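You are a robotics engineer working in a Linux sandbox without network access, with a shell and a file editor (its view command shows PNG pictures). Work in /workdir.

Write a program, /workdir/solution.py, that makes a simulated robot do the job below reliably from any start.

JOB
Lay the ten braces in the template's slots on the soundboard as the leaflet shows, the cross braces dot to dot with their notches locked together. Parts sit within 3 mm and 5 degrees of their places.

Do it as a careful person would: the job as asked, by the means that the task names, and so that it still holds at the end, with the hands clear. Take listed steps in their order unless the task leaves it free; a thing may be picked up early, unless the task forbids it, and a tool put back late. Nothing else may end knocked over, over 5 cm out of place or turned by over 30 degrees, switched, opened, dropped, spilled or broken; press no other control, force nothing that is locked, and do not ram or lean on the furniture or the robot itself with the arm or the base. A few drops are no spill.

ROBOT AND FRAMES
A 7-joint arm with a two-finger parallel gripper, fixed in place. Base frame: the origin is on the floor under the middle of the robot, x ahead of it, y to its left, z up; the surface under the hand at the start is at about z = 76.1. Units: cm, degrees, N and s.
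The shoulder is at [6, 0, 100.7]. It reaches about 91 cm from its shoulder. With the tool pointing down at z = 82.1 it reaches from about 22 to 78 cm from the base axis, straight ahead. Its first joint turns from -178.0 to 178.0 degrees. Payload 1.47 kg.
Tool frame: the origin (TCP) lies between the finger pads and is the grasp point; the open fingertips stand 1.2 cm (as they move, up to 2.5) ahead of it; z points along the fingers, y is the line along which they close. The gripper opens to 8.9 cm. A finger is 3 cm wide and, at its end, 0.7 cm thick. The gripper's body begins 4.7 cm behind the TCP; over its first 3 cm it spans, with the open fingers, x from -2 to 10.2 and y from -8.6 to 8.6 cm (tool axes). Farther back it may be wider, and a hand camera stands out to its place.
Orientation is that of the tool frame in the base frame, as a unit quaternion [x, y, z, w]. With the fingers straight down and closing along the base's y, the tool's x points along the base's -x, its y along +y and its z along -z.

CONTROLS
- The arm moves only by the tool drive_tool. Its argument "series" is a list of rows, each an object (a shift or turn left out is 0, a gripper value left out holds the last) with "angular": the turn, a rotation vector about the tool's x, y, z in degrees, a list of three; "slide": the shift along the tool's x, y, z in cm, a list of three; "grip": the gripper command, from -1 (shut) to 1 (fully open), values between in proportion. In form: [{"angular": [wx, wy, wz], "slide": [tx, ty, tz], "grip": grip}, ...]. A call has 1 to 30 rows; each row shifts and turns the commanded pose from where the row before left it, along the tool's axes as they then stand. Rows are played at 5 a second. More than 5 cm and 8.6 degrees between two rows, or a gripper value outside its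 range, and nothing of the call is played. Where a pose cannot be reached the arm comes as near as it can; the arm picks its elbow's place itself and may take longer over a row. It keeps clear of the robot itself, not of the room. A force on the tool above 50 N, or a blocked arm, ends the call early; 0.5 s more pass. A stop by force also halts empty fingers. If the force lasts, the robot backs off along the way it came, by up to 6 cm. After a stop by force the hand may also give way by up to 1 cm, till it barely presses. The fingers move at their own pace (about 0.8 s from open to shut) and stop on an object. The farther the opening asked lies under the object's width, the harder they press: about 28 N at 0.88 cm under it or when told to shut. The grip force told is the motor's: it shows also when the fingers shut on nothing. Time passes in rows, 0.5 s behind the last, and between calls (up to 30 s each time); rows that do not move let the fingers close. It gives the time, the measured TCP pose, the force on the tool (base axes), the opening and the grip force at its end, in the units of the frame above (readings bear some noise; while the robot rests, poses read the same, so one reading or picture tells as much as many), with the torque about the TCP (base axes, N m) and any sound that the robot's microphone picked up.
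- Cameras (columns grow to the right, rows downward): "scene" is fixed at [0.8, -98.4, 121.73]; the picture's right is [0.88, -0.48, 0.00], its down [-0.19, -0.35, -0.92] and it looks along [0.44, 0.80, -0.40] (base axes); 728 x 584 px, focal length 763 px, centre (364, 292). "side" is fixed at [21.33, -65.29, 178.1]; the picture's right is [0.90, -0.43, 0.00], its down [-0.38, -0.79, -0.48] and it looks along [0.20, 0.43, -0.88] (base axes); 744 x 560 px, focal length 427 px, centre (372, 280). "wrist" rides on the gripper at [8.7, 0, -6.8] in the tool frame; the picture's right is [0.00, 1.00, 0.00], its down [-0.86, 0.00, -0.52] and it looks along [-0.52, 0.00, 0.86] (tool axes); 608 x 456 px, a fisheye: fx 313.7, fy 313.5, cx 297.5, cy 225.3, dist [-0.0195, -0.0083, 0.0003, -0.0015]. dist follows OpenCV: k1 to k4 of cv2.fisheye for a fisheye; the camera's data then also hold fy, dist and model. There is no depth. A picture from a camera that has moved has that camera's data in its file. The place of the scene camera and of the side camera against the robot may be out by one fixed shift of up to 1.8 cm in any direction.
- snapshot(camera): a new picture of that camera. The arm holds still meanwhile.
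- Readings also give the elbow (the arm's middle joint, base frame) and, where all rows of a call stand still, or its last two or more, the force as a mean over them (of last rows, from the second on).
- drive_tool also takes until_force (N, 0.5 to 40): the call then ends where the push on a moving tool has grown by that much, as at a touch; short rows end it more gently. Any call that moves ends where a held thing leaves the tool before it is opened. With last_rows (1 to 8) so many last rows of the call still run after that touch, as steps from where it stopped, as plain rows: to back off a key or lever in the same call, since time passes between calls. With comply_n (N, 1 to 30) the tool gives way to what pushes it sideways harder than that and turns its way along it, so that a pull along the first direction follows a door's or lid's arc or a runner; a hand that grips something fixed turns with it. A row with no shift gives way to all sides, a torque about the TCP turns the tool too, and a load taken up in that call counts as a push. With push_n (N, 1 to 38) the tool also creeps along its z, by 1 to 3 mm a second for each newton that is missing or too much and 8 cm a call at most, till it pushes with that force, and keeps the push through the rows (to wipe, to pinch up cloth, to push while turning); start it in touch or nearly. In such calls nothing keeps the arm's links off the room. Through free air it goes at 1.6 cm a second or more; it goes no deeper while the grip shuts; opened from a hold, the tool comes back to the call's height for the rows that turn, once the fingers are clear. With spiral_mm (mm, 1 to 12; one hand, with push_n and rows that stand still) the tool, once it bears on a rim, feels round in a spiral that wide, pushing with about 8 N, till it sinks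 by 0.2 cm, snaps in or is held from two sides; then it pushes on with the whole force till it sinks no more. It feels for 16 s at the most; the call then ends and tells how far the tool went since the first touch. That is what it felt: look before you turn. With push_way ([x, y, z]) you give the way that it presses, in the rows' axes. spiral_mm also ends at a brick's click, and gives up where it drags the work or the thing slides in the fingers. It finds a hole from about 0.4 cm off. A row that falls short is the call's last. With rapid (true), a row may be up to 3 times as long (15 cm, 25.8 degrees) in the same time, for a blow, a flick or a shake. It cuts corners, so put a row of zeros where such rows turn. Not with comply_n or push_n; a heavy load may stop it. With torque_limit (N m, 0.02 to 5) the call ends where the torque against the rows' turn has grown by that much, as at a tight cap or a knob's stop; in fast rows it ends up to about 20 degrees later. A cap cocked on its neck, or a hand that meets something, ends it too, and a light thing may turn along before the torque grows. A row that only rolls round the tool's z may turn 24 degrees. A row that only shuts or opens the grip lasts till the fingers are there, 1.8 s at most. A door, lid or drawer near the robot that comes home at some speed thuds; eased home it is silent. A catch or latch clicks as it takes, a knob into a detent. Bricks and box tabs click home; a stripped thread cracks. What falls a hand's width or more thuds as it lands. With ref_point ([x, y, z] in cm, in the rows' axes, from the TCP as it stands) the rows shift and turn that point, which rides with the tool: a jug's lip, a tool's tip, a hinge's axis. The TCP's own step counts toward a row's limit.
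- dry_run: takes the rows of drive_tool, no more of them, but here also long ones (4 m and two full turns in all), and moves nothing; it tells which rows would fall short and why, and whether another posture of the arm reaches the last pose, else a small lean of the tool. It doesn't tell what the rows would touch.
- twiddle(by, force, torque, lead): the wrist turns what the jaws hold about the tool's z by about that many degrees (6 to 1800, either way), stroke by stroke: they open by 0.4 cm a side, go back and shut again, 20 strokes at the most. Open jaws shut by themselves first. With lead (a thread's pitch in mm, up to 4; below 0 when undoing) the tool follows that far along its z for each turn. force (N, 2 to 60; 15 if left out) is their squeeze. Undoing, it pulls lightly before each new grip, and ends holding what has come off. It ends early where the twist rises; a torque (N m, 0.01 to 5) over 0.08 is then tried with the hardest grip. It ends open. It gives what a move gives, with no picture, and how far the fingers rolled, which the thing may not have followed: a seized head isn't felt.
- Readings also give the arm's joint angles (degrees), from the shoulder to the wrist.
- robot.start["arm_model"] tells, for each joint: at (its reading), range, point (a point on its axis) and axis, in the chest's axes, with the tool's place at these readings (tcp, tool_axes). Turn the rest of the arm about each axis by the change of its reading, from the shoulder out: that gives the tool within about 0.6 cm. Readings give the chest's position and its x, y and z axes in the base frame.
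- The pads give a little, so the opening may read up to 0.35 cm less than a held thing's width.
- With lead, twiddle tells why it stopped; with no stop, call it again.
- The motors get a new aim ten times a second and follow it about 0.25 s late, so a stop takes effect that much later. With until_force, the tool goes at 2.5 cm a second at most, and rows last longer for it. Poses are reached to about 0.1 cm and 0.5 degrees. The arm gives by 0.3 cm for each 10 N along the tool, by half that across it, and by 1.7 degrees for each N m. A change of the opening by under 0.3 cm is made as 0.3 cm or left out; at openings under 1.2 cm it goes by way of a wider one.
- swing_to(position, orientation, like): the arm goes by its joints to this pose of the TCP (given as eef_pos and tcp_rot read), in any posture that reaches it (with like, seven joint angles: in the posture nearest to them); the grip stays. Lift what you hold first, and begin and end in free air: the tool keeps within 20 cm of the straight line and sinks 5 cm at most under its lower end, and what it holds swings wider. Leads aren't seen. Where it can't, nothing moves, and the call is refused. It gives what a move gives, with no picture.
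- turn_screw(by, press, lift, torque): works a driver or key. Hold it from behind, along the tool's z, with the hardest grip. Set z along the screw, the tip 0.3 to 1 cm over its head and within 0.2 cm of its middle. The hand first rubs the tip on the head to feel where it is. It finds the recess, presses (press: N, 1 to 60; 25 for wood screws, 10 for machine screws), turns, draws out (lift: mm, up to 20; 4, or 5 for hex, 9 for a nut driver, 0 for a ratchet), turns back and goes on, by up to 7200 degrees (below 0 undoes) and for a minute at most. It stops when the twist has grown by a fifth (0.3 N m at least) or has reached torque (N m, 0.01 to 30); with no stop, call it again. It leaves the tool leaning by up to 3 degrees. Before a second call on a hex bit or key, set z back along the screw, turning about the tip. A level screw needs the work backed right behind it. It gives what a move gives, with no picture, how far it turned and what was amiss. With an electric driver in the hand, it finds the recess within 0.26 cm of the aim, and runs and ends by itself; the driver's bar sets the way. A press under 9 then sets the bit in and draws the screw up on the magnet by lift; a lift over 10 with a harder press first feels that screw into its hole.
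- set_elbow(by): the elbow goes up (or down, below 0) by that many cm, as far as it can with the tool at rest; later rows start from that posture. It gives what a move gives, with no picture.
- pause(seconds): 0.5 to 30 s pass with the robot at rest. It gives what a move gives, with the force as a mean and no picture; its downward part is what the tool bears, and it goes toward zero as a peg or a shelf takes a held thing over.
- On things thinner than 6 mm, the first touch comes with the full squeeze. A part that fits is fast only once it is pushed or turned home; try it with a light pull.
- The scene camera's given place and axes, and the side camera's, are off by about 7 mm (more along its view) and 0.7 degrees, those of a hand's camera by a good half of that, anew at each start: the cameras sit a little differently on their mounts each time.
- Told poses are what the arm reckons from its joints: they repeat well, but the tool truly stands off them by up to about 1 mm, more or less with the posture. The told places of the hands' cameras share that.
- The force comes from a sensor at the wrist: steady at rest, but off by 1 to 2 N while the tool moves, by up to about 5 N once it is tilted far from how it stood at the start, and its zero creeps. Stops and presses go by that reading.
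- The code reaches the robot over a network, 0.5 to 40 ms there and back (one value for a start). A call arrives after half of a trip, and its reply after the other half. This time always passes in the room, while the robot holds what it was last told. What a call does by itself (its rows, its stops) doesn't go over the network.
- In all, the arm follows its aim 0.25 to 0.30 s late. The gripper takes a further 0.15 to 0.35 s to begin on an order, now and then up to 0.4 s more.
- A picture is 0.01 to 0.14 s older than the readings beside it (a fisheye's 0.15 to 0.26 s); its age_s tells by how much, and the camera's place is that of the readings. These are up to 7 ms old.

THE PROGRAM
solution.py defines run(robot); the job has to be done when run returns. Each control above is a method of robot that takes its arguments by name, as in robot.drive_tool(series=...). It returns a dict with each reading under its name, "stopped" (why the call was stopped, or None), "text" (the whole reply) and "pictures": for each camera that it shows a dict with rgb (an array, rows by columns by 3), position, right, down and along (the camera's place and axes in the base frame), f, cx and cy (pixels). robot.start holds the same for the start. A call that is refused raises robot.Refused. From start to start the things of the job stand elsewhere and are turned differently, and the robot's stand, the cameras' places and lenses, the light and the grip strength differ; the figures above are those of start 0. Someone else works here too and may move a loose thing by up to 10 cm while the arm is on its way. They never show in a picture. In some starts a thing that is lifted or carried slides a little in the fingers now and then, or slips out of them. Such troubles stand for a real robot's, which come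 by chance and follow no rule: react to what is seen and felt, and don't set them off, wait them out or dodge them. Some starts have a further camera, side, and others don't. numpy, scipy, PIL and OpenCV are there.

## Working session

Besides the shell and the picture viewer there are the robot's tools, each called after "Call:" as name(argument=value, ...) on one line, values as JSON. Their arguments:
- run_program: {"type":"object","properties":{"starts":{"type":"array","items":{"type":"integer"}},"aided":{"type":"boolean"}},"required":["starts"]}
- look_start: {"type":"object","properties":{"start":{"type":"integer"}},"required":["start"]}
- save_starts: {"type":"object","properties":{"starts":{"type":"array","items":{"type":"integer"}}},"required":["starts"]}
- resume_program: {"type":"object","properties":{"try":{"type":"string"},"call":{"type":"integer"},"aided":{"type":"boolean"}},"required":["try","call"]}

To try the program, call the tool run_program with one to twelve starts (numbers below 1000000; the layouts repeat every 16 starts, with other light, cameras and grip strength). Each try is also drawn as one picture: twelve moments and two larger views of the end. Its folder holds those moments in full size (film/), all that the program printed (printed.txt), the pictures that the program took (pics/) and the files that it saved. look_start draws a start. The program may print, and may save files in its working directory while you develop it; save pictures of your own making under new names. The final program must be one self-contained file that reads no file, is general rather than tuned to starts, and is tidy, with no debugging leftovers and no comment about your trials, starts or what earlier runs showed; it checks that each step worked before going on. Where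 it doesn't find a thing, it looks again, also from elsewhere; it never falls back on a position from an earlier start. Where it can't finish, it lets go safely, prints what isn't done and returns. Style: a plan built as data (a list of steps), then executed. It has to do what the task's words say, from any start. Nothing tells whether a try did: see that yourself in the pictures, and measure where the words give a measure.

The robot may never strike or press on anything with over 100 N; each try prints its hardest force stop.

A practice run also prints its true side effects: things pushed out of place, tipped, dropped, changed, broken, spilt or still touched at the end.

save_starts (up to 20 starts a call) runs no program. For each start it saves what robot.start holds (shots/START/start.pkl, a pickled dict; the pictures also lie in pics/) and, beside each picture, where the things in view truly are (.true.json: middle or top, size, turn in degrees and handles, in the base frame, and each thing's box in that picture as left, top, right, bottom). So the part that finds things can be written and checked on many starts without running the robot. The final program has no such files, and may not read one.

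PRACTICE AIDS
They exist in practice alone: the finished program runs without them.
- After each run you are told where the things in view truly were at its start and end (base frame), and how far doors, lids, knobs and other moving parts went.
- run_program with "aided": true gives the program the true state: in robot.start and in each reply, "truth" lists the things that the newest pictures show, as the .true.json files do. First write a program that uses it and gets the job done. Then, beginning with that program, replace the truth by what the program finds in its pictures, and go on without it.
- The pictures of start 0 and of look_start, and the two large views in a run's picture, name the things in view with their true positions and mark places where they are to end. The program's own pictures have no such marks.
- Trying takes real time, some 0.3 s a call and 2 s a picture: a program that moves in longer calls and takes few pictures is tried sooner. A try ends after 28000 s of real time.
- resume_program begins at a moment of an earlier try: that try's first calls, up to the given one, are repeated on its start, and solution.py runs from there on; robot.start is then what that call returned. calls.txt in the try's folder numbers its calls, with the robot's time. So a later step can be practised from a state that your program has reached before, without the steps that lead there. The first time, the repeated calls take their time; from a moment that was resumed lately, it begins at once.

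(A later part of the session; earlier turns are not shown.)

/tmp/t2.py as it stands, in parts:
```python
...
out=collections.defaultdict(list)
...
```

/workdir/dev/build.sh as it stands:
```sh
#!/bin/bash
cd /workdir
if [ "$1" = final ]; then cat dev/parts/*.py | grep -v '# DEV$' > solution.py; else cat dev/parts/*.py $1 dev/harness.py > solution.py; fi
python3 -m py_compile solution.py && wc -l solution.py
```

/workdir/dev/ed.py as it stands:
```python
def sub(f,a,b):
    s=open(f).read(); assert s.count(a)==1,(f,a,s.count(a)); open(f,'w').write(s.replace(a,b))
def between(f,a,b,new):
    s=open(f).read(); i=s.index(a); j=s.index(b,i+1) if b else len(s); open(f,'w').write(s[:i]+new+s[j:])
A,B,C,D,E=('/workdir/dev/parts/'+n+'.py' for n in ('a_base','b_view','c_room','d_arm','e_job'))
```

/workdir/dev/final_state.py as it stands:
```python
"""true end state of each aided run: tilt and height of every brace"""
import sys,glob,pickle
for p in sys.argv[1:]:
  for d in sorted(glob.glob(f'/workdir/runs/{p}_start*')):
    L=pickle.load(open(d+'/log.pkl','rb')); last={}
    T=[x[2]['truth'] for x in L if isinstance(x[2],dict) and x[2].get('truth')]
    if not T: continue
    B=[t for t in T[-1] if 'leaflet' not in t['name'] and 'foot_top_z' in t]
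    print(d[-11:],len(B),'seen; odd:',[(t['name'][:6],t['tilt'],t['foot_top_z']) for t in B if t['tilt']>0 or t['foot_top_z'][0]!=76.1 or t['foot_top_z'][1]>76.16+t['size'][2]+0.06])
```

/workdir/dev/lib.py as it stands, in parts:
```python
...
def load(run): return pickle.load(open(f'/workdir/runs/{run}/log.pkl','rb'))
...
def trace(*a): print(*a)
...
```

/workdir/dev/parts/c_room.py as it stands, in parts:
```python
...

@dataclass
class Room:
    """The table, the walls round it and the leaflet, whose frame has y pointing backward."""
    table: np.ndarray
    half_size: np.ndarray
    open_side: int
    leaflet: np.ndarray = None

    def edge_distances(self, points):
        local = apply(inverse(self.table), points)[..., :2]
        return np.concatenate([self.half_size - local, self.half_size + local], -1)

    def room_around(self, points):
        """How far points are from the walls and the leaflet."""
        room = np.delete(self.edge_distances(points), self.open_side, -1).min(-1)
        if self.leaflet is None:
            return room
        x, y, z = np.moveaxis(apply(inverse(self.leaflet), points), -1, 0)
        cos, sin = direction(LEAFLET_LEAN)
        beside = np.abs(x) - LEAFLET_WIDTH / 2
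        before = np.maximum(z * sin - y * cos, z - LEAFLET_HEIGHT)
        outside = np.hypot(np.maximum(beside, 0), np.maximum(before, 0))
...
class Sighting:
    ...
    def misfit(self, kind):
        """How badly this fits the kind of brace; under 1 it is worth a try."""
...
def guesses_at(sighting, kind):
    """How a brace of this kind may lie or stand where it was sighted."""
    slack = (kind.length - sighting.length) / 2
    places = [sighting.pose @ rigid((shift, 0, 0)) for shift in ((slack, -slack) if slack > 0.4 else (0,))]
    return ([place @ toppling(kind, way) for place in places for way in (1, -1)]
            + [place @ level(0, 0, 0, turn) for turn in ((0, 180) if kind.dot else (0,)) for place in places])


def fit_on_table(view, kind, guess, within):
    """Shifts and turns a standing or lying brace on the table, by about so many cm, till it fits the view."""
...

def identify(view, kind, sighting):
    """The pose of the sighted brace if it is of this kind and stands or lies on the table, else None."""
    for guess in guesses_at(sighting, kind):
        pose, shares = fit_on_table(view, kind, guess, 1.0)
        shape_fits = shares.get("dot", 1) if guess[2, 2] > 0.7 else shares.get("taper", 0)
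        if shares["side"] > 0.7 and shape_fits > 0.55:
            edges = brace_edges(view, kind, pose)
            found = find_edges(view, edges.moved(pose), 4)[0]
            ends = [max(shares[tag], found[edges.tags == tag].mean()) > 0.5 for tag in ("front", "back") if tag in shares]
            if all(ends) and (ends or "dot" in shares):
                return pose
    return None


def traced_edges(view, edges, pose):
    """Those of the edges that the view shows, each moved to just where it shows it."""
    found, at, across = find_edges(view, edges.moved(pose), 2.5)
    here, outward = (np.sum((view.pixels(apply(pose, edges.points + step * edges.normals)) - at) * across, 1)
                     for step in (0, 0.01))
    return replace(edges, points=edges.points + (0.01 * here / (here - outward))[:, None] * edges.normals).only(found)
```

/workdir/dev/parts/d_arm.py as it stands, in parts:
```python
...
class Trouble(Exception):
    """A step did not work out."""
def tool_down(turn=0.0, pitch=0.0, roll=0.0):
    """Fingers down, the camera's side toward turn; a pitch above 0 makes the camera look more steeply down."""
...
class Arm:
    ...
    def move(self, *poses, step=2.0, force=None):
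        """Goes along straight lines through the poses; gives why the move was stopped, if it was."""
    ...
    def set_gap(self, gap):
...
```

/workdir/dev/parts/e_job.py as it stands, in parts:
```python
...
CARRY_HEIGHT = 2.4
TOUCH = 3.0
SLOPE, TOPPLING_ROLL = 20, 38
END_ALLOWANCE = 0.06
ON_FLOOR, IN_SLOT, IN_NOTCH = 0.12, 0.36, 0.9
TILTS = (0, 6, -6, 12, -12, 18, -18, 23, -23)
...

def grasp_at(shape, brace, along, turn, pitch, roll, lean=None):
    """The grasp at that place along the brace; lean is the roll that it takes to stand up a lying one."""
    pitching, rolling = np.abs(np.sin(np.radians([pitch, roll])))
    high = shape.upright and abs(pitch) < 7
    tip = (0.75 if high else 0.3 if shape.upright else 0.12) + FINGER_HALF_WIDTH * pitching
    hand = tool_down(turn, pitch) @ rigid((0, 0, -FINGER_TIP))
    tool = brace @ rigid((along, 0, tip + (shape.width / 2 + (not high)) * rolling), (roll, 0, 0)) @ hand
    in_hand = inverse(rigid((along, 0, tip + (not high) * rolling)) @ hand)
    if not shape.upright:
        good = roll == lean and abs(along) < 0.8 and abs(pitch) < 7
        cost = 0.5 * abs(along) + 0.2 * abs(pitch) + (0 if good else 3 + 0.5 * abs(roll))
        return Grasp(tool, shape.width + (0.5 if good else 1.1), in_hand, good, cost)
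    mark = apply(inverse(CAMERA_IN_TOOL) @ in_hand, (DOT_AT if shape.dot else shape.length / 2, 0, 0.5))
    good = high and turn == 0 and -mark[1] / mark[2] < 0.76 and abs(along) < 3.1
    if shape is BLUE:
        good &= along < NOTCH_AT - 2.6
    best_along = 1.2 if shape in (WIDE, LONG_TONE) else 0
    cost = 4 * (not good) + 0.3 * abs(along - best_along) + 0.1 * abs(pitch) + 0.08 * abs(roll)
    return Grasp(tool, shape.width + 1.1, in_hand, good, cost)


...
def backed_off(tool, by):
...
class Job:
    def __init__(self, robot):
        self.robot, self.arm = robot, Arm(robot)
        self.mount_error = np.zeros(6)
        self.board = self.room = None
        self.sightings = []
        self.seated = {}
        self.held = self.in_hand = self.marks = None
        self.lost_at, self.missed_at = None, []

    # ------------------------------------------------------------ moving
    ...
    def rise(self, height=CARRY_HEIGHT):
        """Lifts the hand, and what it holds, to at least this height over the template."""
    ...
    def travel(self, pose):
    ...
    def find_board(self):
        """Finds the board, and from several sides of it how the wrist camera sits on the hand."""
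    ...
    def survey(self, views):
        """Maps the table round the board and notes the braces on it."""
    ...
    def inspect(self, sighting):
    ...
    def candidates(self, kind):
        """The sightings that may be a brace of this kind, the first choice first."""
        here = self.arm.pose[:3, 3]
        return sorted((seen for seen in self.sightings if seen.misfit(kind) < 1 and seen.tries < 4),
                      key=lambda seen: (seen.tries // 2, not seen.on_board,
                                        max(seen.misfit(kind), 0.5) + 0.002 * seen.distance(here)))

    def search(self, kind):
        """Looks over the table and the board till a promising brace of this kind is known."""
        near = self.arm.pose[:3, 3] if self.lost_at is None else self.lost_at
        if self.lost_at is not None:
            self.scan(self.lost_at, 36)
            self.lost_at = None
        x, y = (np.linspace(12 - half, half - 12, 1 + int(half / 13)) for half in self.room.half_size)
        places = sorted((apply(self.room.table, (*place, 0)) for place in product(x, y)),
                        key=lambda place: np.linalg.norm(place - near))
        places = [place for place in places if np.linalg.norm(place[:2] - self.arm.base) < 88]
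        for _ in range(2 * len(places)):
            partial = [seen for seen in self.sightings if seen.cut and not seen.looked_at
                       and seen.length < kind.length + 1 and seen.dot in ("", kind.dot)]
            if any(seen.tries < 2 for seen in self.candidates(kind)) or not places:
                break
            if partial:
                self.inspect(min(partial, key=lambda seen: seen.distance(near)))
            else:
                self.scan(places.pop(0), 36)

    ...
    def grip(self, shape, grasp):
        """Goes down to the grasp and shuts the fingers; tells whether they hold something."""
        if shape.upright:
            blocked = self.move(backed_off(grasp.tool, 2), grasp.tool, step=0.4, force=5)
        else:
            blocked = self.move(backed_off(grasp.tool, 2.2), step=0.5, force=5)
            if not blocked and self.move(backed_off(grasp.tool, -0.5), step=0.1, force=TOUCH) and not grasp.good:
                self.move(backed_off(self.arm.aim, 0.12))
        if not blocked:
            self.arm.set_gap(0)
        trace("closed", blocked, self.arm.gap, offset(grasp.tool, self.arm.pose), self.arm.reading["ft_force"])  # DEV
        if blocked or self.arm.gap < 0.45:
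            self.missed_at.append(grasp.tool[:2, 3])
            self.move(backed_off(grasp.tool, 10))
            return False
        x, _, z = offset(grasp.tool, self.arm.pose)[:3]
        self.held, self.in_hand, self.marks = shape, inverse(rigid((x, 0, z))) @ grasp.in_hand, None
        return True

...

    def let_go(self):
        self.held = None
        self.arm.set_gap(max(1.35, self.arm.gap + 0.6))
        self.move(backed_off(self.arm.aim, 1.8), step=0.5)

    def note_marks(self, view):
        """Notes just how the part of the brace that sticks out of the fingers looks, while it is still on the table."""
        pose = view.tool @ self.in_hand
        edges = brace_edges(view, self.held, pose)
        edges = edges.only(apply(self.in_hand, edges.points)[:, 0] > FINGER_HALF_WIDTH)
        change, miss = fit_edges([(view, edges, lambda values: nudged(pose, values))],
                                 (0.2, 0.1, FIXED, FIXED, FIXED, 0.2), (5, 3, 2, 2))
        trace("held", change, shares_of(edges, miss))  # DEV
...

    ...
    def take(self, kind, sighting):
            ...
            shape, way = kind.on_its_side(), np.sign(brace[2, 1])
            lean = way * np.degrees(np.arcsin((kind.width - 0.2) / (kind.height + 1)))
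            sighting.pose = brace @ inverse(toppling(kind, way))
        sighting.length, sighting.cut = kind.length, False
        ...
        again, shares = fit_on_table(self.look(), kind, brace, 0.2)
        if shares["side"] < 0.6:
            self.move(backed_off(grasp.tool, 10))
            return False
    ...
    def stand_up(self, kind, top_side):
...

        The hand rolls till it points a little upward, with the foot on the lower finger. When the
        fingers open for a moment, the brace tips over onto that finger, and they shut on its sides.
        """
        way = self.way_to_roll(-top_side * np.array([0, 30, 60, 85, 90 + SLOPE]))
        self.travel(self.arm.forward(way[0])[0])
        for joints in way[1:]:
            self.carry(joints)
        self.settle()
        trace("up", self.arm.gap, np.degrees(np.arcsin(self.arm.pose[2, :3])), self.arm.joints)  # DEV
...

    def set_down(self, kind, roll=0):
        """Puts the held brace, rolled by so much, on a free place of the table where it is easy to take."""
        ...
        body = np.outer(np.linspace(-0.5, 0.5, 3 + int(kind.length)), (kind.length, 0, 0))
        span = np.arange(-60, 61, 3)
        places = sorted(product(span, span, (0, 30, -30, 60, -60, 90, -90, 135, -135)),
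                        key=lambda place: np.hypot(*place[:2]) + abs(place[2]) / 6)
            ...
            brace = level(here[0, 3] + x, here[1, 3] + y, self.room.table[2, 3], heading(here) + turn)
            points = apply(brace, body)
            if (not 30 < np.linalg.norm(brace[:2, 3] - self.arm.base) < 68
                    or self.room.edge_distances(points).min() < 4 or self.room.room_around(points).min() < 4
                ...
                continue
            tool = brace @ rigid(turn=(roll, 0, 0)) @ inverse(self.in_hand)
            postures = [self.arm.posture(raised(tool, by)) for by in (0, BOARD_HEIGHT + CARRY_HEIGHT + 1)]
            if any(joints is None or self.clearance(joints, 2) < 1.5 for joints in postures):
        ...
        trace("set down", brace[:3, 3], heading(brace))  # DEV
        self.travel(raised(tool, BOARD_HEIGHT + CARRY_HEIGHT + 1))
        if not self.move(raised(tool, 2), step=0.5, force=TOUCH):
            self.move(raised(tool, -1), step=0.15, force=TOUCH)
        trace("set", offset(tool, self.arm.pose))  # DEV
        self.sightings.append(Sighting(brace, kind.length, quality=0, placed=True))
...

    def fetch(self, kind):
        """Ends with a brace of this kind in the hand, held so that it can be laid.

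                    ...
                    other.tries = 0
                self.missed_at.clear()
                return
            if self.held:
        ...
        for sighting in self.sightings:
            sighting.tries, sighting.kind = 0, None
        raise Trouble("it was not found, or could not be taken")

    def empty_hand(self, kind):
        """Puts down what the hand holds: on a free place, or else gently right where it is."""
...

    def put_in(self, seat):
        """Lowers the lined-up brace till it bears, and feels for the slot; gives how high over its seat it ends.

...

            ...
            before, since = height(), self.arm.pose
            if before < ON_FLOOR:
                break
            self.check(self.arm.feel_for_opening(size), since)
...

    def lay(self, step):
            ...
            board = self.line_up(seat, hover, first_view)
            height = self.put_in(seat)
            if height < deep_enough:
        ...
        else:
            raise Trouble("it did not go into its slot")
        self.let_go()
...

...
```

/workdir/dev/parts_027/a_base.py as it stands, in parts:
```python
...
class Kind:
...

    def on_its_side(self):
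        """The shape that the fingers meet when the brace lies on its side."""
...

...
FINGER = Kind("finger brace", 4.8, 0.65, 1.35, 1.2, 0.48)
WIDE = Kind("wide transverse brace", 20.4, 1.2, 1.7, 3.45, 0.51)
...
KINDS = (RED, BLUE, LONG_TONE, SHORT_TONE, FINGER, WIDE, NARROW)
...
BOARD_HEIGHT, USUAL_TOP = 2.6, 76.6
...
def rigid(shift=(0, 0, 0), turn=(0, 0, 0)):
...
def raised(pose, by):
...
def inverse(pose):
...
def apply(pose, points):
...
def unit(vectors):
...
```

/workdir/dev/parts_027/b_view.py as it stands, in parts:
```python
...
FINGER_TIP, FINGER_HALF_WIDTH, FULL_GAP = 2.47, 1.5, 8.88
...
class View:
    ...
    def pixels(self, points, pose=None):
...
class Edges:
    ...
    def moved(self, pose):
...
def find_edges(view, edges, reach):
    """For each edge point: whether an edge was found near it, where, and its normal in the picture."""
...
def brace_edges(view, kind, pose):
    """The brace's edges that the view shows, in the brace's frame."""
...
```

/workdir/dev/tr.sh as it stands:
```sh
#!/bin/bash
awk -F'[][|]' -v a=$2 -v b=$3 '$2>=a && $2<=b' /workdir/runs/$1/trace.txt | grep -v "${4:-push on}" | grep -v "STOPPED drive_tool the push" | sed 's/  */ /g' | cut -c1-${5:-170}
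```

```bash
cd /workdir; cat > /tmp/e1.py <<'EOF'
exec(open('/workdir/dev/ed.py').read())
sub(A,'''    def on_its_side(self):''','''    def upside_down(self):
        """The shape that a camera sees from above when the brace stands on its top."""
        return replace(self, end_height=self.height, dot="")

    def on_its_side(self):''')
sub(C,"((slack, -slack) if slack > 0.4 else (0,))]","((0,) if -0.8 < slack < 0.4 else (slack, -slack))]")
between(C,"def identify(view","def traced_edges",'''def end_misses(view, kind, pose):
    """For each of the brace's ends in view, by how many pixels the picture's edge misses it, up to 6."""
    edges = brace_edges(view, kind, pose).moved(pose)
    found, at, across = find_edges(view, edges, 6)
    miss = np.where(found, np.abs(np.sum((view.pixels(edges.points) - at) * across, 1)), 6)
    return [np.median(miss[edges.tags == tag]) for tag in ("front", "back") if tag in edges.tags]


def looks_upside_down(view, kind, pose):
    other = kind.upside_down()
    return sum(end_misses(view, other, fit_on_table(view, other, pose, 1.0)[0])) + 1.3 < sum(end_misses(view, kind, pose))


def identify(view, kind, sighting):
    """The pose of the sighted brace if it is of this kind and stands on its foot or lies on its side, else None."""
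    for guess in guesses_at(sighting, kind):
        pose, shares = fit_on_table(view, kind, guess, 1.0)
        standing = guess[2, 2] > 0.7
        shape_fits = shares.get("dot", 1) if standing else shares.get("taper", 0)
        if shares["side"] > 0.7 and shape_fits > 0.55:
            edges = brace_edges(view, kind, pose)
            found = find_edges(view, edges.moved(pose), 4)[0]
            ends = [max(shares[tag], found[edges.tags == tag].mean()) > 0.5 for tag in ("front", "back") if tag in shares]
            if all(ends) and (ends or "dot" in shares):
                return None if standing and kind is FINGER and looks_upside_down(view, kind, pose) else pose
    return None


''')
sub(E,"SLOPE, TOPPLING_ROLL = 20, 38\n","SLOPE, TOPPLING_ROLL, RAISING_ROLL = 21.5, 38, 46\n")
between(E,"@dataclass\nclass Grasp","def grasp_at",'''@dataclass
class Grasp:
    """A way to take a brace: the tool's pose, the fingers' opening and how the brace then sits in the hand.

    good tells that it can then be laid or, if it lies on its side, be stood up. For a lying one the
    fingers go down till they touch, and back by rebound.
    """
    tool: np.ndarray
    gap: float
    in_hand: np.ndarray
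    good: bool
    cost: float
    rebound: float = 0.0


def lean_for(kind):
    """How far the hand is rolled to take a lying brace aslant: the higher finger must still overlap it."""
    return min(np.degrees(np.arcsin((kind.width - OVERLAP) / (kind.height + 1.04))), 14)


''')
sub(E,"END_ALLOWANCE = 0.06\n","END_ALLOWANCE, OVERLAP = 0.06, 0.3\n")
sub(E,"        return Grasp(tool, shape.width + (0.5 if good else 1.1), in_hand, good, cost)\n",
'''        if good:
            return Grasp(tool, shape.width + 0.5, in_hand, True, cost, shape.height - OVERLAP - (shape.width + 1.04) * rolling)
        return Grasp(tool, shape.width + 1.1, in_hand, False, cost, 0.12)
''')
sub(E,'''force=TOUCH) and not grasp.good:
                self.move(backed_off(self.arm.aim, 0.12))''','''force=TOUCH) and grasp.rebound > 0.1:
                self.move(backed_off(self.arm.aim, grasp.rebound))''')
sub(E,"            lean = way * np.degrees(np.arcsin((kind.width - 0.2) / (kind.height + 1)))\n","            lean = way * lean_for(kind)\n")
sub(E,'''        fingers open for a moment, the brace tips over onto that finger, and they shut on its sides.
        """
''','''        fingers open for a moment, the brace tips over onto that finger, and they shut on its sides.
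        The wide brace would slide instead; it is let down on the table so steeply that it falls on its foot.
        """
        if kind is WIDE:
            self.set_down(kind, -top_side * RAISING_ROLL)
            return
''')
sub(E,'''            points = apply(brace, body)
''','''            tool = brace @ inverse(self.in_hand) @ rigid((0, 0, FINGER_TIP), (roll, 0, 0)) @ rigid((0, 0, -FINGER_TIP))
            points = np.r_[apply(brace, body), apply(tool, knuckles)]
''')
sub(E,"            tool = brace @ rigid(turn=(roll, 0, 0)) @ inverse(self.in_hand)\n","")
sub(E,'''        span = np.arange(-60, 61, 3)
''','''        knuckles = np.outer((0, 0.5, 1), (0, -5.2 * np.sign(roll), -4.6))
        span = np.arange(-60, 61, 3)
''')
sub(E,"for by in (0, BOARD_HEIGHT + CARRY_HEIGHT + 1)]","for by in (0, height)]")
sub(E,"        self.travel(raised(tool, BOARD_HEIGHT + CARRY_HEIGHT + 1))\n","        self.travel(raised(tool, height))\n")
sub(E,'''        knuckles = np.outer(''','''        height = BOARD_HEIGHT + CARRY_HEIGHT + 1 + abs(roll) / 20
        knuckles = np.outer(''')
sub(E,"if seen.misfit(kind) < 1 and seen.tries < 4)","if seen.misfit(kind) < self.tolerance and seen.tries < 4)")
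sub(E,"        self.lost_at, self.missed_at = None, []\n","        self.lost_at, self.missed_at, self.tolerance = None, [], 1\n")
sub(E,"                self.missed_at.clear()\n","                self.missed_at, self.tolerance = [], 1\n")
sub(E,'''            sighting.tries, sighting.kind = 0, None
''','''            sighting.tries, sighting.kind = 0, None
        self.tolerance = min(self.tolerance + 1, 4)
''')
sub(E,'''            if any(seen.tries < 2 for seen in self.candidates(kind)) or not places:
                break
''','''            if any(seen.tries < 2 for seen in self.candidates(kind)) or not places:
                partial = [seen for seen in partial if seen.on_board]
                if not partial:
                    break
''')
sub(E,"    def put_in(self, seat):","    def put_in(self, seat, hover):")
sub(E,"            if before < ON_FLOOR:\n","            if not ON_FLOOR <= before < hover - 0.1:\n")
sub(E,"self.put_in(seat)","self.put_in(seat, hover)")
sub(E,'''            raise Trouble("it did not go into its slot")''','''            self.lost_at = (board @ seat)[:3, 3]
            raise Trouble("it did not go into its slot")''')
EOF
python3 /tmp/e1.py; dev/build.sh; python3 - <<'E'
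exec(open('/workdir/dev/lib.py').read())
print([round(lean_for(k),1) for k in KINDS])
t=tool_down(0,0,38); print(apply(t,[(0,-5.2,-4.6),(0,5.2,-4.6)]))
E
cat >> /tmp/t2.py <<'E'
for k in (('finger',0),('finger',180)):
    v=np.array(out[k]); print(k,np.sort(v[:,0]-v[:,1]).round(1)[::(1 if k[1] else -1)][:12])
E
python3 /tmp/t2.py 2>&1 | tail -2
```

```text
1777 solution.py
[np.float64(10.9), np.float64(10.9), np.float64(8.1), np.float64(8.1), np.float64(8.4), 14, np.float64(13.7)]
[[ 0.     1.266  6.826]
 [ 0.    -6.93   0.423]]
('finger', 0) [2.1 2.  1.3 1.  0.8 0.8 0.6 0.5 0.5 0.4 0.3 0.3]
('finger', 180) [1.9 2.  2.1 2.5 2.8 2.8 2.9 2.9 2.9 2.9 2.9 2.9]
```

```bash
cd /workdir; sed -i 's/1.0)\[0\])) + 1.3 </1.0)[0])) + 1.6 </' dev/parts/c_room.py; cat > dev/flips.sh <<'E'
#!/bin/bash
for d in /workdir/runs/$1_start*; do echo; echo "== ${d: -7}"; grep -E "TELL|turned|\] seated|TROUBLE|closed None 0.0 |Error|limit at" $d/trace.txt | awk '{i=$1; sub(/\|.*/,"",i); sub(/\[/,"",i); if($2=="TELL") printf "%s:%s-%s-%s ", i,substr($3,1,4),substr($4,1,4),$NF; else if($2=="turned") printf "t%s/%s ",$3,$4; else if($2=="seated") printf "S "; else if($2=="closed") printf "%s:0 ",i; else if($2=="STOPPED") printf "%s:FORCE ",i; else printf "%s:T ",i}' | cut -c1-${2:-750}; done
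E
chmod +x dev/flips.sh; sed -i 's/self.rise(); tell(self, "\(toppled\|flipped\)", kind)/self.rise(8); tell(self, "\1", kind)/' dev/x_flip.py; dev/build.sh dev/x_flip.py
```

```text
1820 solution.py
```

Call:
run_program(starts=[37,33,41,38,44,47], aided=true)

```text
start 37: the program ran to its end; ended at 1818 s after 1174 calls; force stops 0; side effects: none; picture: runs/033_start37/film.png
truly, at the start (base frame, cm): red-dotted cross brace middle [42.1, 18.2, 74.8], turned -172.0 degrees; blue-dotted cross brace middle [41.0, 24.1, 74.8], turned -3.0 degrees; long tone bar middle [54.3, 35.0, 74.7], turned -36.0 degrees; short tone bar middle [56.1, -57.4, 74.7], turned -120.0 degrees; wide transverse brace middle [49.5, -37.8, 74.8], turned 2.0 degrees; narrow transverse brace middle [66.9, -49.8, 74.7], turned 103.0 degrees; finger brace middle [37.6, -44.4, 74.7], turned -84.0 degrees; finger brace middle [28.2, -45.8, 74.7], turned -88.0 degrees; finger brace middle [41.4, -47.1, 74.7], turned 72.0 degrees; finger brace middle [25.2, -38.8, 74.7], turned 77.0 degrees
truly, at the end (base frame, cm): red-dotted cross brace middle [39.2, -9.1, 76.9], turned -45.0 degrees; blue-dotted cross brace middle [43.8, -9.1, 76.9], turned -135.0 degrees; long tone bar middle [42.1, 3.1, 76.8], turned 21.0 degrees; short tone bar middle [37.9, 6.9, 76.8], turned 23.0 degrees; wide transverse brace middle [41.5, -25.2, 76.9], turned 0.0 degrees; narrow transverse brace middle [41.5, -29.4, 76.8], turned 180.0 degrees; finger brace middle [30.5, -4.9, 76.8], turned -165.0 degrees; finger brace middle [33.5, -8.0, 76.8], turned 15.0 degrees; finger brace middle [49.5, -8.0, 76.8], turned 165.0 degrees; finger brace middle [52.5, -4.9, 76.8], turned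 165.0 degrees; leaflet middle [76.8, -18.8, 87.3], turned -84.0 degrees
The blue-dotted cross brace: it slipped out of the fingers.
All ten braces sit in their slots.

start 33: the program ran to its end; ended at 4396 s after 2812 calls; force stops 0; side effects: none; picture: runs/033_start33/film.png
truly, at the start (base frame, cm): red-dotted cross brace middle [12.0, 51.3, 74.8], turned 40.0 degrees; blue-dotted cross brace middle [17.6, 64.5, 74.8], turned 48.0 degrees; long tone bar middle [6.1, 71.6, 74.7], turned -51.0 degrees; short tone bar middle [74.6, 0.1, 74.7], turned -159.0 degrees; wide transverse brace middle [67.6, 23.9, 74.8], turned 54.0 degrees; narrow transverse brace middle [53.2, 0.0, 74.7], turned -13.0 degrees; finger brace middle [78.7, 22.2, 74.7], turned 8.0 degrees; finger brace middle [28.8, 21.5, 74.7], turned 31.0 degrees; finger brace middle [50.8, 10.7, 74.7], turned -155.0 degrees; finger brace middle [34.0, 14.6, 74.7], turned -51.0 degrees
truly, at the end (base frame, cm): red-dotted cross brace middle [34.2, 35.3, 76.9], turned 0.0 degrees; blue-dotted cross brace middle [37.5, 38.5, 76.9], turned -90.0 degrees; long tone bar middle [27.6, 46.2, 76.8], turned -114.0 degrees; short tone bar middle [21.9, 45.7, 76.8], turned -111.0 degrees; wide transverse brace middle [50.6, 10.5, 74.6], turned -15.0 degrees; narrow transverse brace middle [53.2, 0.0, 74.7], turned -13.0 degrees; finger brace middle [40.7, 43.6, 76.8], turned 30.0 degrees; finger brace middle [29.3, 32.2, 76.8], turned 60.0 degrees; finger brace middle [40.7, 47.9, 76.8], turned -150.0 degrees; finger brace middle [25.0, 32.2, 76.8], turned 60.0 degrees; leaflet middle [60.1, 61.1, 87.3], turned -30.0 degrees
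The finger brace: it was not found, or could not be taken.
The wide transverse brace: it was not found, or could not be taken.
The wide transverse brace: it slipped out of the fingers.
The wide transverse brace: it was not found, or could not be taken.
The wide transverse brace: it slipped out of the fingers.
The wide transverse brace: it slipped out of the fingers.
The wide transverse brace: it was not found, or could not be taken.
The wide transverse brace: it slipped out of the fingers.
The wide transverse brace: it slipped out of the fingers.
The wide transverse brace: it slipped out of the fingers.
Stopping: the wide transverse brace could not be laid.
Not laid: wide transverse brace, narrow transverse brace.

start 41: the program ran to its end; ended at 4773 s after 3408 calls; force stops 0; side effects: none; picture: runs/033_start41/film.png
truly, at the start (base frame, cm): red-dotted cross brace middle [14.8, 59.3, 74.8], turned -134.0 degrees; blue-dotted cross brace middle [15.8, 68.1, 74.8], turned 40.0 degrees; long tone bar middle [4.6, 71.4, 74.7], turned -127.0 degrees; short tone bar middle [62.7, 2.1, 74.7], turned 41.0 degrees; wide transverse brace middle [62.0, 8.2, 74.8], turned 46.0 degrees; narrow transverse brace middle [71.1, 38.2, 74.7], turned 53.0 degrees; finger brace middle [61.3, 18.3, 74.7], turned -23.0 degrees; finger brace middle [32.9, 15.2, 74.7], turned 139.0 degrees; finger brace middle [53.7, 13.5, 74.7], turned 41.0 degrees; finger brace middle [72.8, 3.9, 74.7], turned 35.0 degrees
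truly, at the end (base frame, cm): red-dotted cross brace middle [34.2, 35.3, 76.9], turned 0.0 degrees; blue-dotted cross brace middle [37.4, 38.5, 76.9], turned -90.0 degrees; long tone bar middle [27.5, 46.2, 76.8], turned -114.0 degrees; short tone bar middle [21.9, 45.8, 76.8], turned 68.0 degrees; wide transverse brace middle [67.6, 9.1, 74.6], turned 46.0 degrees; narrow transverse brace middle [71.1, 38.2, 74.7], turned 53.0 degrees; finger brace middle [25.0, 32.2, 76.8], turned 60.0 degrees; finger brace middle [40.7, 47.9, 76.8], turned -150.0 degrees; finger brace middle [29.4, 32.2, 76.8], turned 60.0 degrees; finger brace middle [40.7, 43.5, 76.8], turned 30.0 degrees; leaflet middle [56.1, 65.6, 87.3], turned -37.0 degrees
The wide transverse brace: it was not found, or could not be taken.
The wide transverse brace: it was not found, or could not be taken.
The wide transverse brace: it was not found, or could not be taken.
The wide transverse brace: it was not found, or could not be taken.
The wide transverse brace: it was not found, or could not be taken.
The wide transverse brace: it was not found, or could not be taken.
The wide transverse brace: it was not found, or could not be taken.
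The wide transverse brace: it was not found, or could not be taken.
The wide transverse brace: it was not found, or could not be taken.
Stopping: the wide transverse brace could not be laid.
Not laid: wide transverse brace, narrow transverse brace.

start 38: the program ran to its end; ended at 2507 s after 1715 calls; force stops 0; side effects: none; picture: runs/033_start38/film.png
truly, at the start (base frame, cm): red-dotted cross brace middle [21.6, 62.7, 74.8], turned 40.0 degrees; blue-dotted cross brace middle [16.6, 67.0, 74.8], turned -133.0 degrees; long tone bar middle [4.9, 73.1, 74.7], turned -72.0 degrees; short tone bar middle [76.1, -2.0, 74.7], turned -159.0 degrees; wide transverse brace middle [78.0, 32.3, 74.8], turned -128.0 degrees; narrow transverse brace middle [69.9, 14.5, 74.7], turned 41.0 degrees; finger brace middle [31.0, 24.3, 74.7], turned -72.0 degrees; finger brace middle [56.5, 16.4, 74.7], turned -153.0 degrees; finger brace middle [53.3, 2.8, 74.7], turned -59.0 degrees; finger brace middle [67.0, 29.5, 74.7], turned -123.0 degrees
truly, at the end (base frame, cm): red-dotted cross brace middle [37.8, 38.9, 76.9], turned 0.0 degrees; blue-dotted cross brace middle [41.0, 42.2, 76.9], turned -90.0 degrees; long tone bar middle [31.1, 49.7, 76.8], turned -114.0 degrees; short tone bar middle [25.5, 49.4, 76.8], turned -112.0 degrees; wide transverse brace middle [50.7, 29.2, 76.9], turned -135.0 degrees; narrow transverse brace middle [53.7, 26.3, 76.8], turned 45.0 degrees; finger brace middle [32.9, 35.7, 76.8], turned 60.0 degrees; finger brace middle [28.6, 35.8, 76.8], turned -120.0 degrees; finger brace middle [44.3, 47.1, 76.8], turned 30.0 degrees; finger brace middle [44.3, 51.4, 76.8], turned -150.0 degrees; leaflet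 middle [68.5, 62.6, 87.3], turned -41.0 degrees
The finger brace: it was not found, or could not be taken.
The narrow transverse brace: it was not found, or could not be taken.
All ten braces sit in their slots.

start 44: the program ran to its end; ended at 2856 s after 1943 calls; force stops 0; side effects: none; picture: runs/033_start44/film.png
truly, at the start (base frame, cm): red-dotted cross brace middle [45.6, 47.3, 74.8], turned -166.0 degrees; blue-dotted cross brace middle [48.2, 28.0, 74.8], turned 4.0 degrees; long tone bar middle [54.1, 23.3, 74.7], turned -2.0 degrees; short tone bar middle [63.7, -43.7, 74.7], turned 6.0 degrees; wide transverse brace middle [48.6, -33.6, 74.8], turned -7.0 degrees; narrow transverse brace middle [58.8, -56.1, 74.7], turned -90.0 degrees; finger brace middle [41.9, -43.6, 74.7], turned -164.0 degrees; finger brace middle [29.9, -13.2, 74.7], turned 115.0 degrees; finger brace middle [36.1, -51.7, 74.7], turned -178.0 degrees; finger brace middle [53.1, -43.0, 74.7], turned -77.0 degrees
truly, at the end (base frame, cm): red-dotted cross brace middle [44.2, -4.2, 76.9], turned -45.0 degrees; blue-dotted cross brace middle [48.8, -4.2, 76.9], turned -135.0 degrees; long tone bar middle [47.1, 8.1, 76.8], turned 21.0 degrees; short tone bar middle [42.9, 11.8, 76.8], turned 23.0 degrees; wide transverse brace middle [46.5, -20.2, 76.9], turned 0.0 degrees; narrow transverse brace middle [46.5, -24.5, 76.8], turned 0.0 degrees; finger brace middle [57.7, 0.0, 76.8], turned 165.0 degrees; finger brace middle [38.4, -3.0, 76.8], turned -165.0 degrees; finger brace middle [54.6, -3.0, 76.8], turned 165.0 degrees; finger brace middle [35.3, 0.0, 76.8], turned 15.0 degrees; leaflet middle [83.5, -5.4, 87.3], turned -71.0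 degrees
The finger brace: it was not found, or could not be taken.
The narrow transverse brace: it was not found, or could not be taken.
All ten braces sit in their slots.

start 47: the program ran to its end; ended at 2970 s after 1899 calls; force stops 0; side effects: none; picture: runs/033_start47/film.png
truly, at the start (base frame, cm): red-dotted cross brace middle [36.9, 23.7, 74.8], turned 177.0 degrees; blue-dotted cross brace middle [44.2, 33.4, 74.8], turned 1.0 degrees; long tone bar middle [58.7, 40.4, 74.7], turned 6.0 degrees; short tone bar middle [44.8, -52.0, 74.7], turned -46.0 degrees; wide transverse brace middle [48.0, -31.3, 74.8], turned 9.0 degrees; narrow transverse brace middle [57.0, -55.1, 74.7], turned -80.0 degrees; finger brace middle [71.2, -37.9, 74.7], turned -140.0 degrees; finger brace middle [31.1, -52.0, 74.7], turned 62.0 degrees; finger brace middle [53.7, -39.3, 74.7], turned 72.0 degrees; finger brace middle [25.1, -25.1, 74.7], turned -14.0 degrees
truly, at the end (base frame, cm): red-dotted cross brace middle [39.2, -4.2, 76.9], turned -45.0 degrees; blue-dotted cross brace middle [43.8, -4.2, 76.9], turned -135.0 degrees; long tone bar middle [42.0, 8.1, 76.8], turned 21.0 degrees; short tone bar middle [37.9, 11.8, 76.8], turned 23.0 degrees; wide transverse brace middle [41.5, -20.2, 76.9], turned 0.0 degrees; narrow transverse brace middle [41.4, -24.4, 76.8], turned 0.0 degrees; finger brace middle [49.6, -3.0, 76.8], turned -15.0 degrees; finger brace middle [33.4, -3.0, 76.8], turned -165.0 degrees; finger brace middle [30.3, 0.0, 76.8], turned 15.0 degrees; finger brace middle [52.6, 0.0, 76.8], turned -15.0 degrees; leaflet middle [75.4, -9.5, 87.3], turned -105.0 degrees
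The blue-dotted cross brace: it slipped out of the fingers.
The blue-dotted cross brace: it slipped out of the fingers.
The long tone bar: it slipped out of the fingers.
The wide transverse brace: it slipped out of the fingers.
The wide transverse brace: it slipped out of the fingers.
The wide transverse brace: it slipped out of the fingers.
The wide transverse brace: it slipped out of the fingers.
The narrow transverse brace: it slipped out of the fingers.
All ten braces sit in their slots.
```

```bash
cd /workdir; dev/flips.sh 033 640; python3 dev/final_state.py 033; i=$(grep "TELL toppled wide" runs/033_start41/trace.txt | sed 's/\[//;s/|.*//'); dev/tr.sh 033_start41 $i $((i+60)) "board seen\|verify\|sightings . $" 150 | head -16; python3 dev/aslant.py 033 >/dev/null
```

```text
== start33
50:topp-red--90 t1/0.76 90:flip-red--180 t1/0.79 S 330:topp-blue-90 t1/0.76 S 414:topp-long-90 t1/0.65 S 517:topp-shor-90 531:0 t1/0.65 S 617:topp-fing-0 S S 693:topp-fing-90 t1/0.65 731:flip-fing-180 S 1013:T t1/0.65 S 1178:topp-wide-90 1432:T 1480:0 1499:T 1768:T 1818:T 2022:T 2288:T 2339:T 2594:T 2799:T 

== start37
41:topp-red--90 t1/0.77 S 129:topp-blue-90 t1/0.77 169:flip-blue-180 336:T t1/0.77 S 439:topp-long-90 t1/0.65 S 533:topp-shor-90 t1/0.6 S 616:topp-fing-90 t1/0.6 654:flip-fing-180 S S 776:topp-fing-90 t1/0.65 S t1/0.6 S 1083:T S 1132:topp-narr-0 S 

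== start38
42:topp-red--90 t1/0.81 82:flip-red--180 t1/0.81 S 308:topp-blue-90 t1/0.81 S 392:topp-long-90 t1/0.65 S 481:topp-shor-90 t1/0.65 519:flip-shor-180 t1/0.65 S 743:topp-fing-90 t1/0.65 S S 848:topp-fing-90 t1/0.65 886:flip-fing-180 S t1/0.65 1178:T S 1243:topp-wide-0 S 1290:topp-narr-90 t1/0.89 1328:flip-narr-180 1557:T t1/0.89 S 

== start41
42:topp-red--90 t1/0.8 S 127:topp-blue-90 t1/0.8 167:flip-blue-180 t1/0.8 S 408:topp-long-90 t1/0.64 S 493:topp-shor-90 t1/0.64 S 575:topp-fing-90 t1/0.6 613:flip-fing-180 S S 725:topp-fing-90 t1/0.64 S t1/0.64 S 1018:topp-wide-90 1292:T 1574:T 1819:T 2092:T 2368:T 2607:T 2847:T 3119:T 3394:T 

== start44
42:topp-red--90 t2/0.0 72:T t1/0.8 S 321:topp-blue-90 t1/0.8 S 409:topp-long-90 t1/0.64 S 490:topp-shor-90 t1/0.64 528:flip-shor-180 t1/0.64 S 777:topp-fing-90 t1/0.64 S S 885:topp-fing-90 t1/0.64 924:flip-fing-180 S t1/0.64 1239:T S 1297:topp-wide-90 S 1406:topp-narr-90 t1/0.88 1444:flip-narr-180 1696:T t1/0.88 S 

== start47
45:topp-red--90 t1/0.81 S 131:topp-blue-90 t1/0.81 171:flip-blue-180 339:T t1/0.0 380:T t1/0.81 S 569:topp-long-90 586:T t1/0.63 S 852:topp-shor-90 t1/0.63 S 932:topp-fing-90 t1/0.63 971:flip-fing-180 S S 1104:topp-fing-90 t1/0.63 S t1/0.63 S 1410:topp-wide-90 1552:T 1633:T 1662:T 1717:T S 1826:topp-narr-0 1843:T S 
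033_start33 10 seen; odd: [('wide t', 90, [74.0, 75.2]), ('narrow', 0, [74.0, 75.5])]
033_start37 10 seen; odd: []
033_start38 10 seen; odd: []
033_start41 10 seen; odd: [('wide t', 90, [74.0, 75.2]), ('narrow', 0, [74.0, 75.5])]
033_start44 10 seen; odd: []
033_start47 10 seen; odd: []
[1018|215] TELL toppled wide transverse brace 90
[1019|215] TEXT out of reach, approached as far as the arm can: row 1 (row 1: the arm is stretched; short by 1.1 cm and 0.0 degrees)
[1023|216] sightings 1 (64.6,11.6,46 L20.6)
[1023|216] ===== wide transverse brace 1537.9
[1023|216] grasp 0.07 True [-1.2 0. -3.22 0. 0. 0. ] [0. 0. 0.] [ 11.84 40.256 0. 93.081 -0.006 46.662 -34.412]
[1027|217] identify wide transverse brace False [64.047 12.159 74.486] 46.19 {back:1.00 front:1.00 side:1.00 taper:1.00}
[1027|217] grasp 0.09 True [ 0. 0. -2.832 0. 0. 0. ] [-14. 0. -0.] [ 6.994 45.863 0. 82.538 12.36 61.124 -46.073]
[1030|218] identify wide transverse brace False [64.065 12.137 74.488] 46.25 {back:1.00 front:1.00 side:0.59 taper:1.00}
[1035|219] sightings 1 (64.6,11.6,46 L20.6)
[1035|219] grasp 0.07 True [-1.2 0. -3.22 0. 0. 0. ] [ 0. 0. -0.] [ 11.794 40.153 0. 93.263 -0.006 46.584 -34.463]
[1039|220] identify wide transverse brace False [64.057 12.123 74.486] 46.18 {back:1.00 front:1.00 side:1.00 taper:1.00}
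[1039|220] grasp 0.09 True [ 0. 0. -2.832 0. 0. 0. ] [-14. -0. -0.] [ 6.96 45.875 0. 82.515 12.352 61.14 -46.099]
[1042|221] identify wide transverse brace False [64.092 12.134 74.488] 46.24 {back:1.00 front:1.00 side:0.59 taper:1.00}
[1047|222] sightings 1 (64.6,11.6,46 L20.6)
```

```bash
cd /workdir; for s in 33 47 44; do i=$(grep "TELL toppled wide" runs/033_start$s/trace.txt | sed 's/\[//;s/|.*//'); echo == $s; dev/tr.sh 033_start$s $i $((i+700)) "board seen\|verify\|sightings\|grasp\|identify\|set down\|====\|TEXT" 110 | head -15; done; python3 - <<'E'
import pickle,numpy as np
L=pickle.load(open(f'/workdir/runs/033_start44/log.pkl','rb'))
for i in range(60,73):
    r=L[i][2]; print(i,L[i][0],r.get('finger_gap'),[(t['tilt'],t['centre']) for t in r.get('truth',[]) if 'red' in t['name']] if L[i][0]=='snapshot' else r.get('eef_pos'))
E
```

```text
== 33
[1178|265] TELL toppled wide transverse brace 90
[1193|268] closed None 1.8 [ 0. -0.004 -0.149 -0.03 0.097 0.037] [-1.5, 0.5, -1.2]
[1200|268] set [-0.035 0.478 -0.449 -0.127 -0.151 -0.009]
[1218|271] closed None 1.76 [-0.036 -0.013 -0.177 -0.03 0.114 0.106] [-1.4, 0.7, -0.8]
[1225|271] set [ 0.042 0.494 -0.434 0.082 -0.02 0.206]
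[1243|274] closed None 1.8 [-0.066 -0.05 -0.127 -0.012 0.048 0.189] [-1.7, 0.5, -1.2]
[1250|274] set [-0.039 0.471 -0.503 -0.014 -0.174 -0.015]
[1268|277] closed None 1.8 [-0.001 0.047 -0.161 0.076 0.092 0.099] [-1.5, 0.2, -1.2]
[1275|277] set [-0.046 0.463 -0.447 0.126 0.033 -0.133]
[1293|280] closed None 1.8 [ 0.02 -0.035 -0.12 -0.232 0.027 0.07 ] [-1.8, 0.5, -1.5]
[1300|280] set [ 0.004 0.474 -0.494 -0.1 0.124 -0.049]
[1318|283] closed None 1.8 [ 0.022 0.056 -0.143 0.065 -0.148 0.007] [-1.4, 0.0, -1.4]
[1325|283] set [-0.021 0.522 -0.411 -0.11 0.105 0.121]
[1343|286] closed None 1.8 [ 0.018 0.04 -0.159 0.102 -0.071 -0.074] [-1.5, 0.3, -1.4]
[1350|286] set [-0.017 0.507 -0.433 0.256 0.235 -0.151]
== 47
[1410|313] TELL toppled wide transverse brace 90
[1425|316] closed None 1.8 [ 0.018 -0.027 -0.162 0.083 -0.204 0.123] [-0.4, -0.8, 0.4]
[1432|316] set [ 0.005 1.339 -1.25 0.165 0.1 0.094]
[1450|319] closed None 1.8 [ 0.013 -0.06 -0.185 0.049 0.166 -0.155] [-0.4, -0.6, 0.1]
[1457|319] set [ 0.018 1.077 -0.869 0.333 -0.097 -0.015]
[1475|322] closed None 1.8 [ 0.01 -0.031 -0.141 -0.181 0.007 -0.187] [-0.4, -0.4, 0.4]
[1482|322] set [ 0.006 0.869 -0.687 0.432 -0.02 0.046]
[1500|325] closed None 1.8 [-0.003 -0.064 -0.174 -0.057 0.083 -0.026] [-0.7, -0.6, 0.3]
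[1507|325] set [ 0.004 0.491 -0.456 0.138 -0.029 -0.073]
[1525|328] closed None 1.8 [ 0.028 -0.028 -0.162 -0.055 0.042 -0.078] [-0.7, -0.5, 0.2]
[1532|328] set [ 0.026 0.459 -0.506 0.016 0.14 0.02 ]
[1550|331] closed None 1.8 [-0.014 -0.047 -0.178 0.053 0.222 -0.273] [-1.0, -0.5, 0.3]
[1552|331] STOPPED drive_tool stopped in row 4: the held thing left the tool; the commanded pose is now the me
[1552|331] TROUBLE it slipped out of the fingers
[1579|338] closed None 1.8 [ 0.006 -0.067 -0.163 0.136 -0.052 -0.25 ] [-0.7, -0.6, 0.2]
== 44
[1297|282] TELL toppled wide transverse brace 90
[1312|285] closed None 1.81 [-0.005 0.063 -0.23 0.051 0.006 -0.03 ] [-0.4, 0.1, -0.2]
[1319|285] set [-0.024 1.301 -1.282 0.118 0. 0.058]
[1337|288] closed None 1.76 [-0.039 0.037 -0.265 -0.053 -0.104 -0.231] [-0.1, 0.5, 0.1]
[1344|288] set [ 0.008 1.335 -1.239 -0.088 -0.018 -0.103]
[1372|294] closed None 1.2 [-0.034 0.003 -0.01 0.097 -0.237 0.145] [-0.4, 0.0, 0.3]
[1373|295] held [-0.019 -0.071 0. -0. -0. -0.167] {front:1.00 side:1.00}
[1381|297] same [ 0. 0.002 0. -0. -0. 0. ] {front:1.00 side:1.00}
[1381|297] hover error [-0.012 0.001 0.887 -0.177 -0.104 0.02 ]
[1382|297] DOWN wide transverse brace 0 [ 0.091 -0.027 0.006 -0.115 0.114 -0.029] [-0.2, 0.0, 0.6]
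[1386|298] seated [-0.047 -0.007 0.032 0.26 0. -0.024] {back:1.00 front:1.00 side:1.00}
[1395|300] closed None 0.92 [-0.007 0. -0.047 0.217 -0.041 -0.032] [-0.4, 0.1, 0.3]
[1396|301] held [-0.04 -0.064 0. -0. -0. -0.489] {front:1.00 side:1.00}
[1402|301] set [ 0.072 -0.144 -0.115 0.116 -0.152 0.119]
[1406|302] TELL toppled narrow transverse brace 90
60 drive_tool 1.64 [57.85, 38.21, 81.64]
61 drive_tool 1.64 [43.59, 32.93, 95.81]
62 pause 1.64 [43.59, 32.93, 95.83]
63 drive_tool 1.64 [43.64, 32.9, 95.83]
64 drive_tool 1.64 [43.6, 32.95, 95.84]
65 drive_tool 1.64 [43.55, 33.07, 95.86]
66 drive_tool 1.64 [43.55, 33.0, 95.79]
67 pause 1.64 [43.56, 33.0, 95.81]
68 snapshot None [(147, [41.9, 34.5, 96.7])]
69 drive_tool 1.68 [43.56, 33.0, 95.81]
70 drive_tool 0.0 [43.56, 33.0, 95.8]
71 snapshot None [(58, [45.6, 30.2, 94.2])]
72 drive_tool 0.0 [43.52, 33.07, 95.9]
```

```bash
cd /workdir; cat > /tmp/e1.py <<'EOF'
exec(open('/workdir/dev/ed.py').read())
between(E,"    def let_go(self):","    def note_marks",'''    def let_go(self):
        """Opens the fingers and draws them off; a hand that is rolled far goes sideways, from under the brace."""
        self.held = None
        self.arm.set_gap(max(1.35, self.arm.gap + 0.6))
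        back = -self.arm.aim[:3, 2]
        self.move(rigid(1.8 * (back if back[2] > 0.85 else unit(back * (1, 1, 0)))) @ self.arm.aim, step=0.5)

''')
sub(E,'''        if not self.move(raised(tool, 2), step=0.5, force=TOUCH):
            self.move(raised(tool, -1), step=0.15, force=TOUCH)
''','''        touch = TOUCH + abs(roll) / 12
        if not self.move(raised(tool, 2), step=0.5, force=touch):
            self.move(raised(tool, -1), step=0.15, force=touch)
''')
sub(E,'''        if shares["side"] < 0.6:
            self.move(backed_off(grasp.tool, 10))''','''        if max(shares["side"], shares.get("taper", 0)) < 0.6:
            self.move(backed_off(grasp.tool, 10))''')
EOF
python3 /tmp/e1.py; cat > dev/x_wide.py <<'E'

def tell(job, tag, kind):
    s = job.robot.snapshot(camera="wrist")
    T = [t for t in s['truth'] if t['name'] == kind.name]
    trace("TELL", tag, kind.name, T and T[0]['tilt'])
    return T and T[0]['tilt']
_let_go = Job.let_go
def x_let_go(self):
    if self.arm.aim[2, 2] > -0.85: tell(self, "held", WIDE)
    _let_go(self)
Job.let_go = x_let_go
def run(robot):
    job = Job(robot)
    job.survey(job.find_board())
    for k in range(4):
        try:
            job.fetch(WIDE)
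            job.set_down(WIDE, (44, -44)[k % 2]); job.rise(6); tell(job, "toppled", WIDE)
            job.inspect(job.sightings[-1])
        except Trouble as t:
            trace("TROUBLE", t); job.empty_hand(WIDE)
E
dev/build.sh dev/x_wide.py
```

```text
1801 solution.py
```

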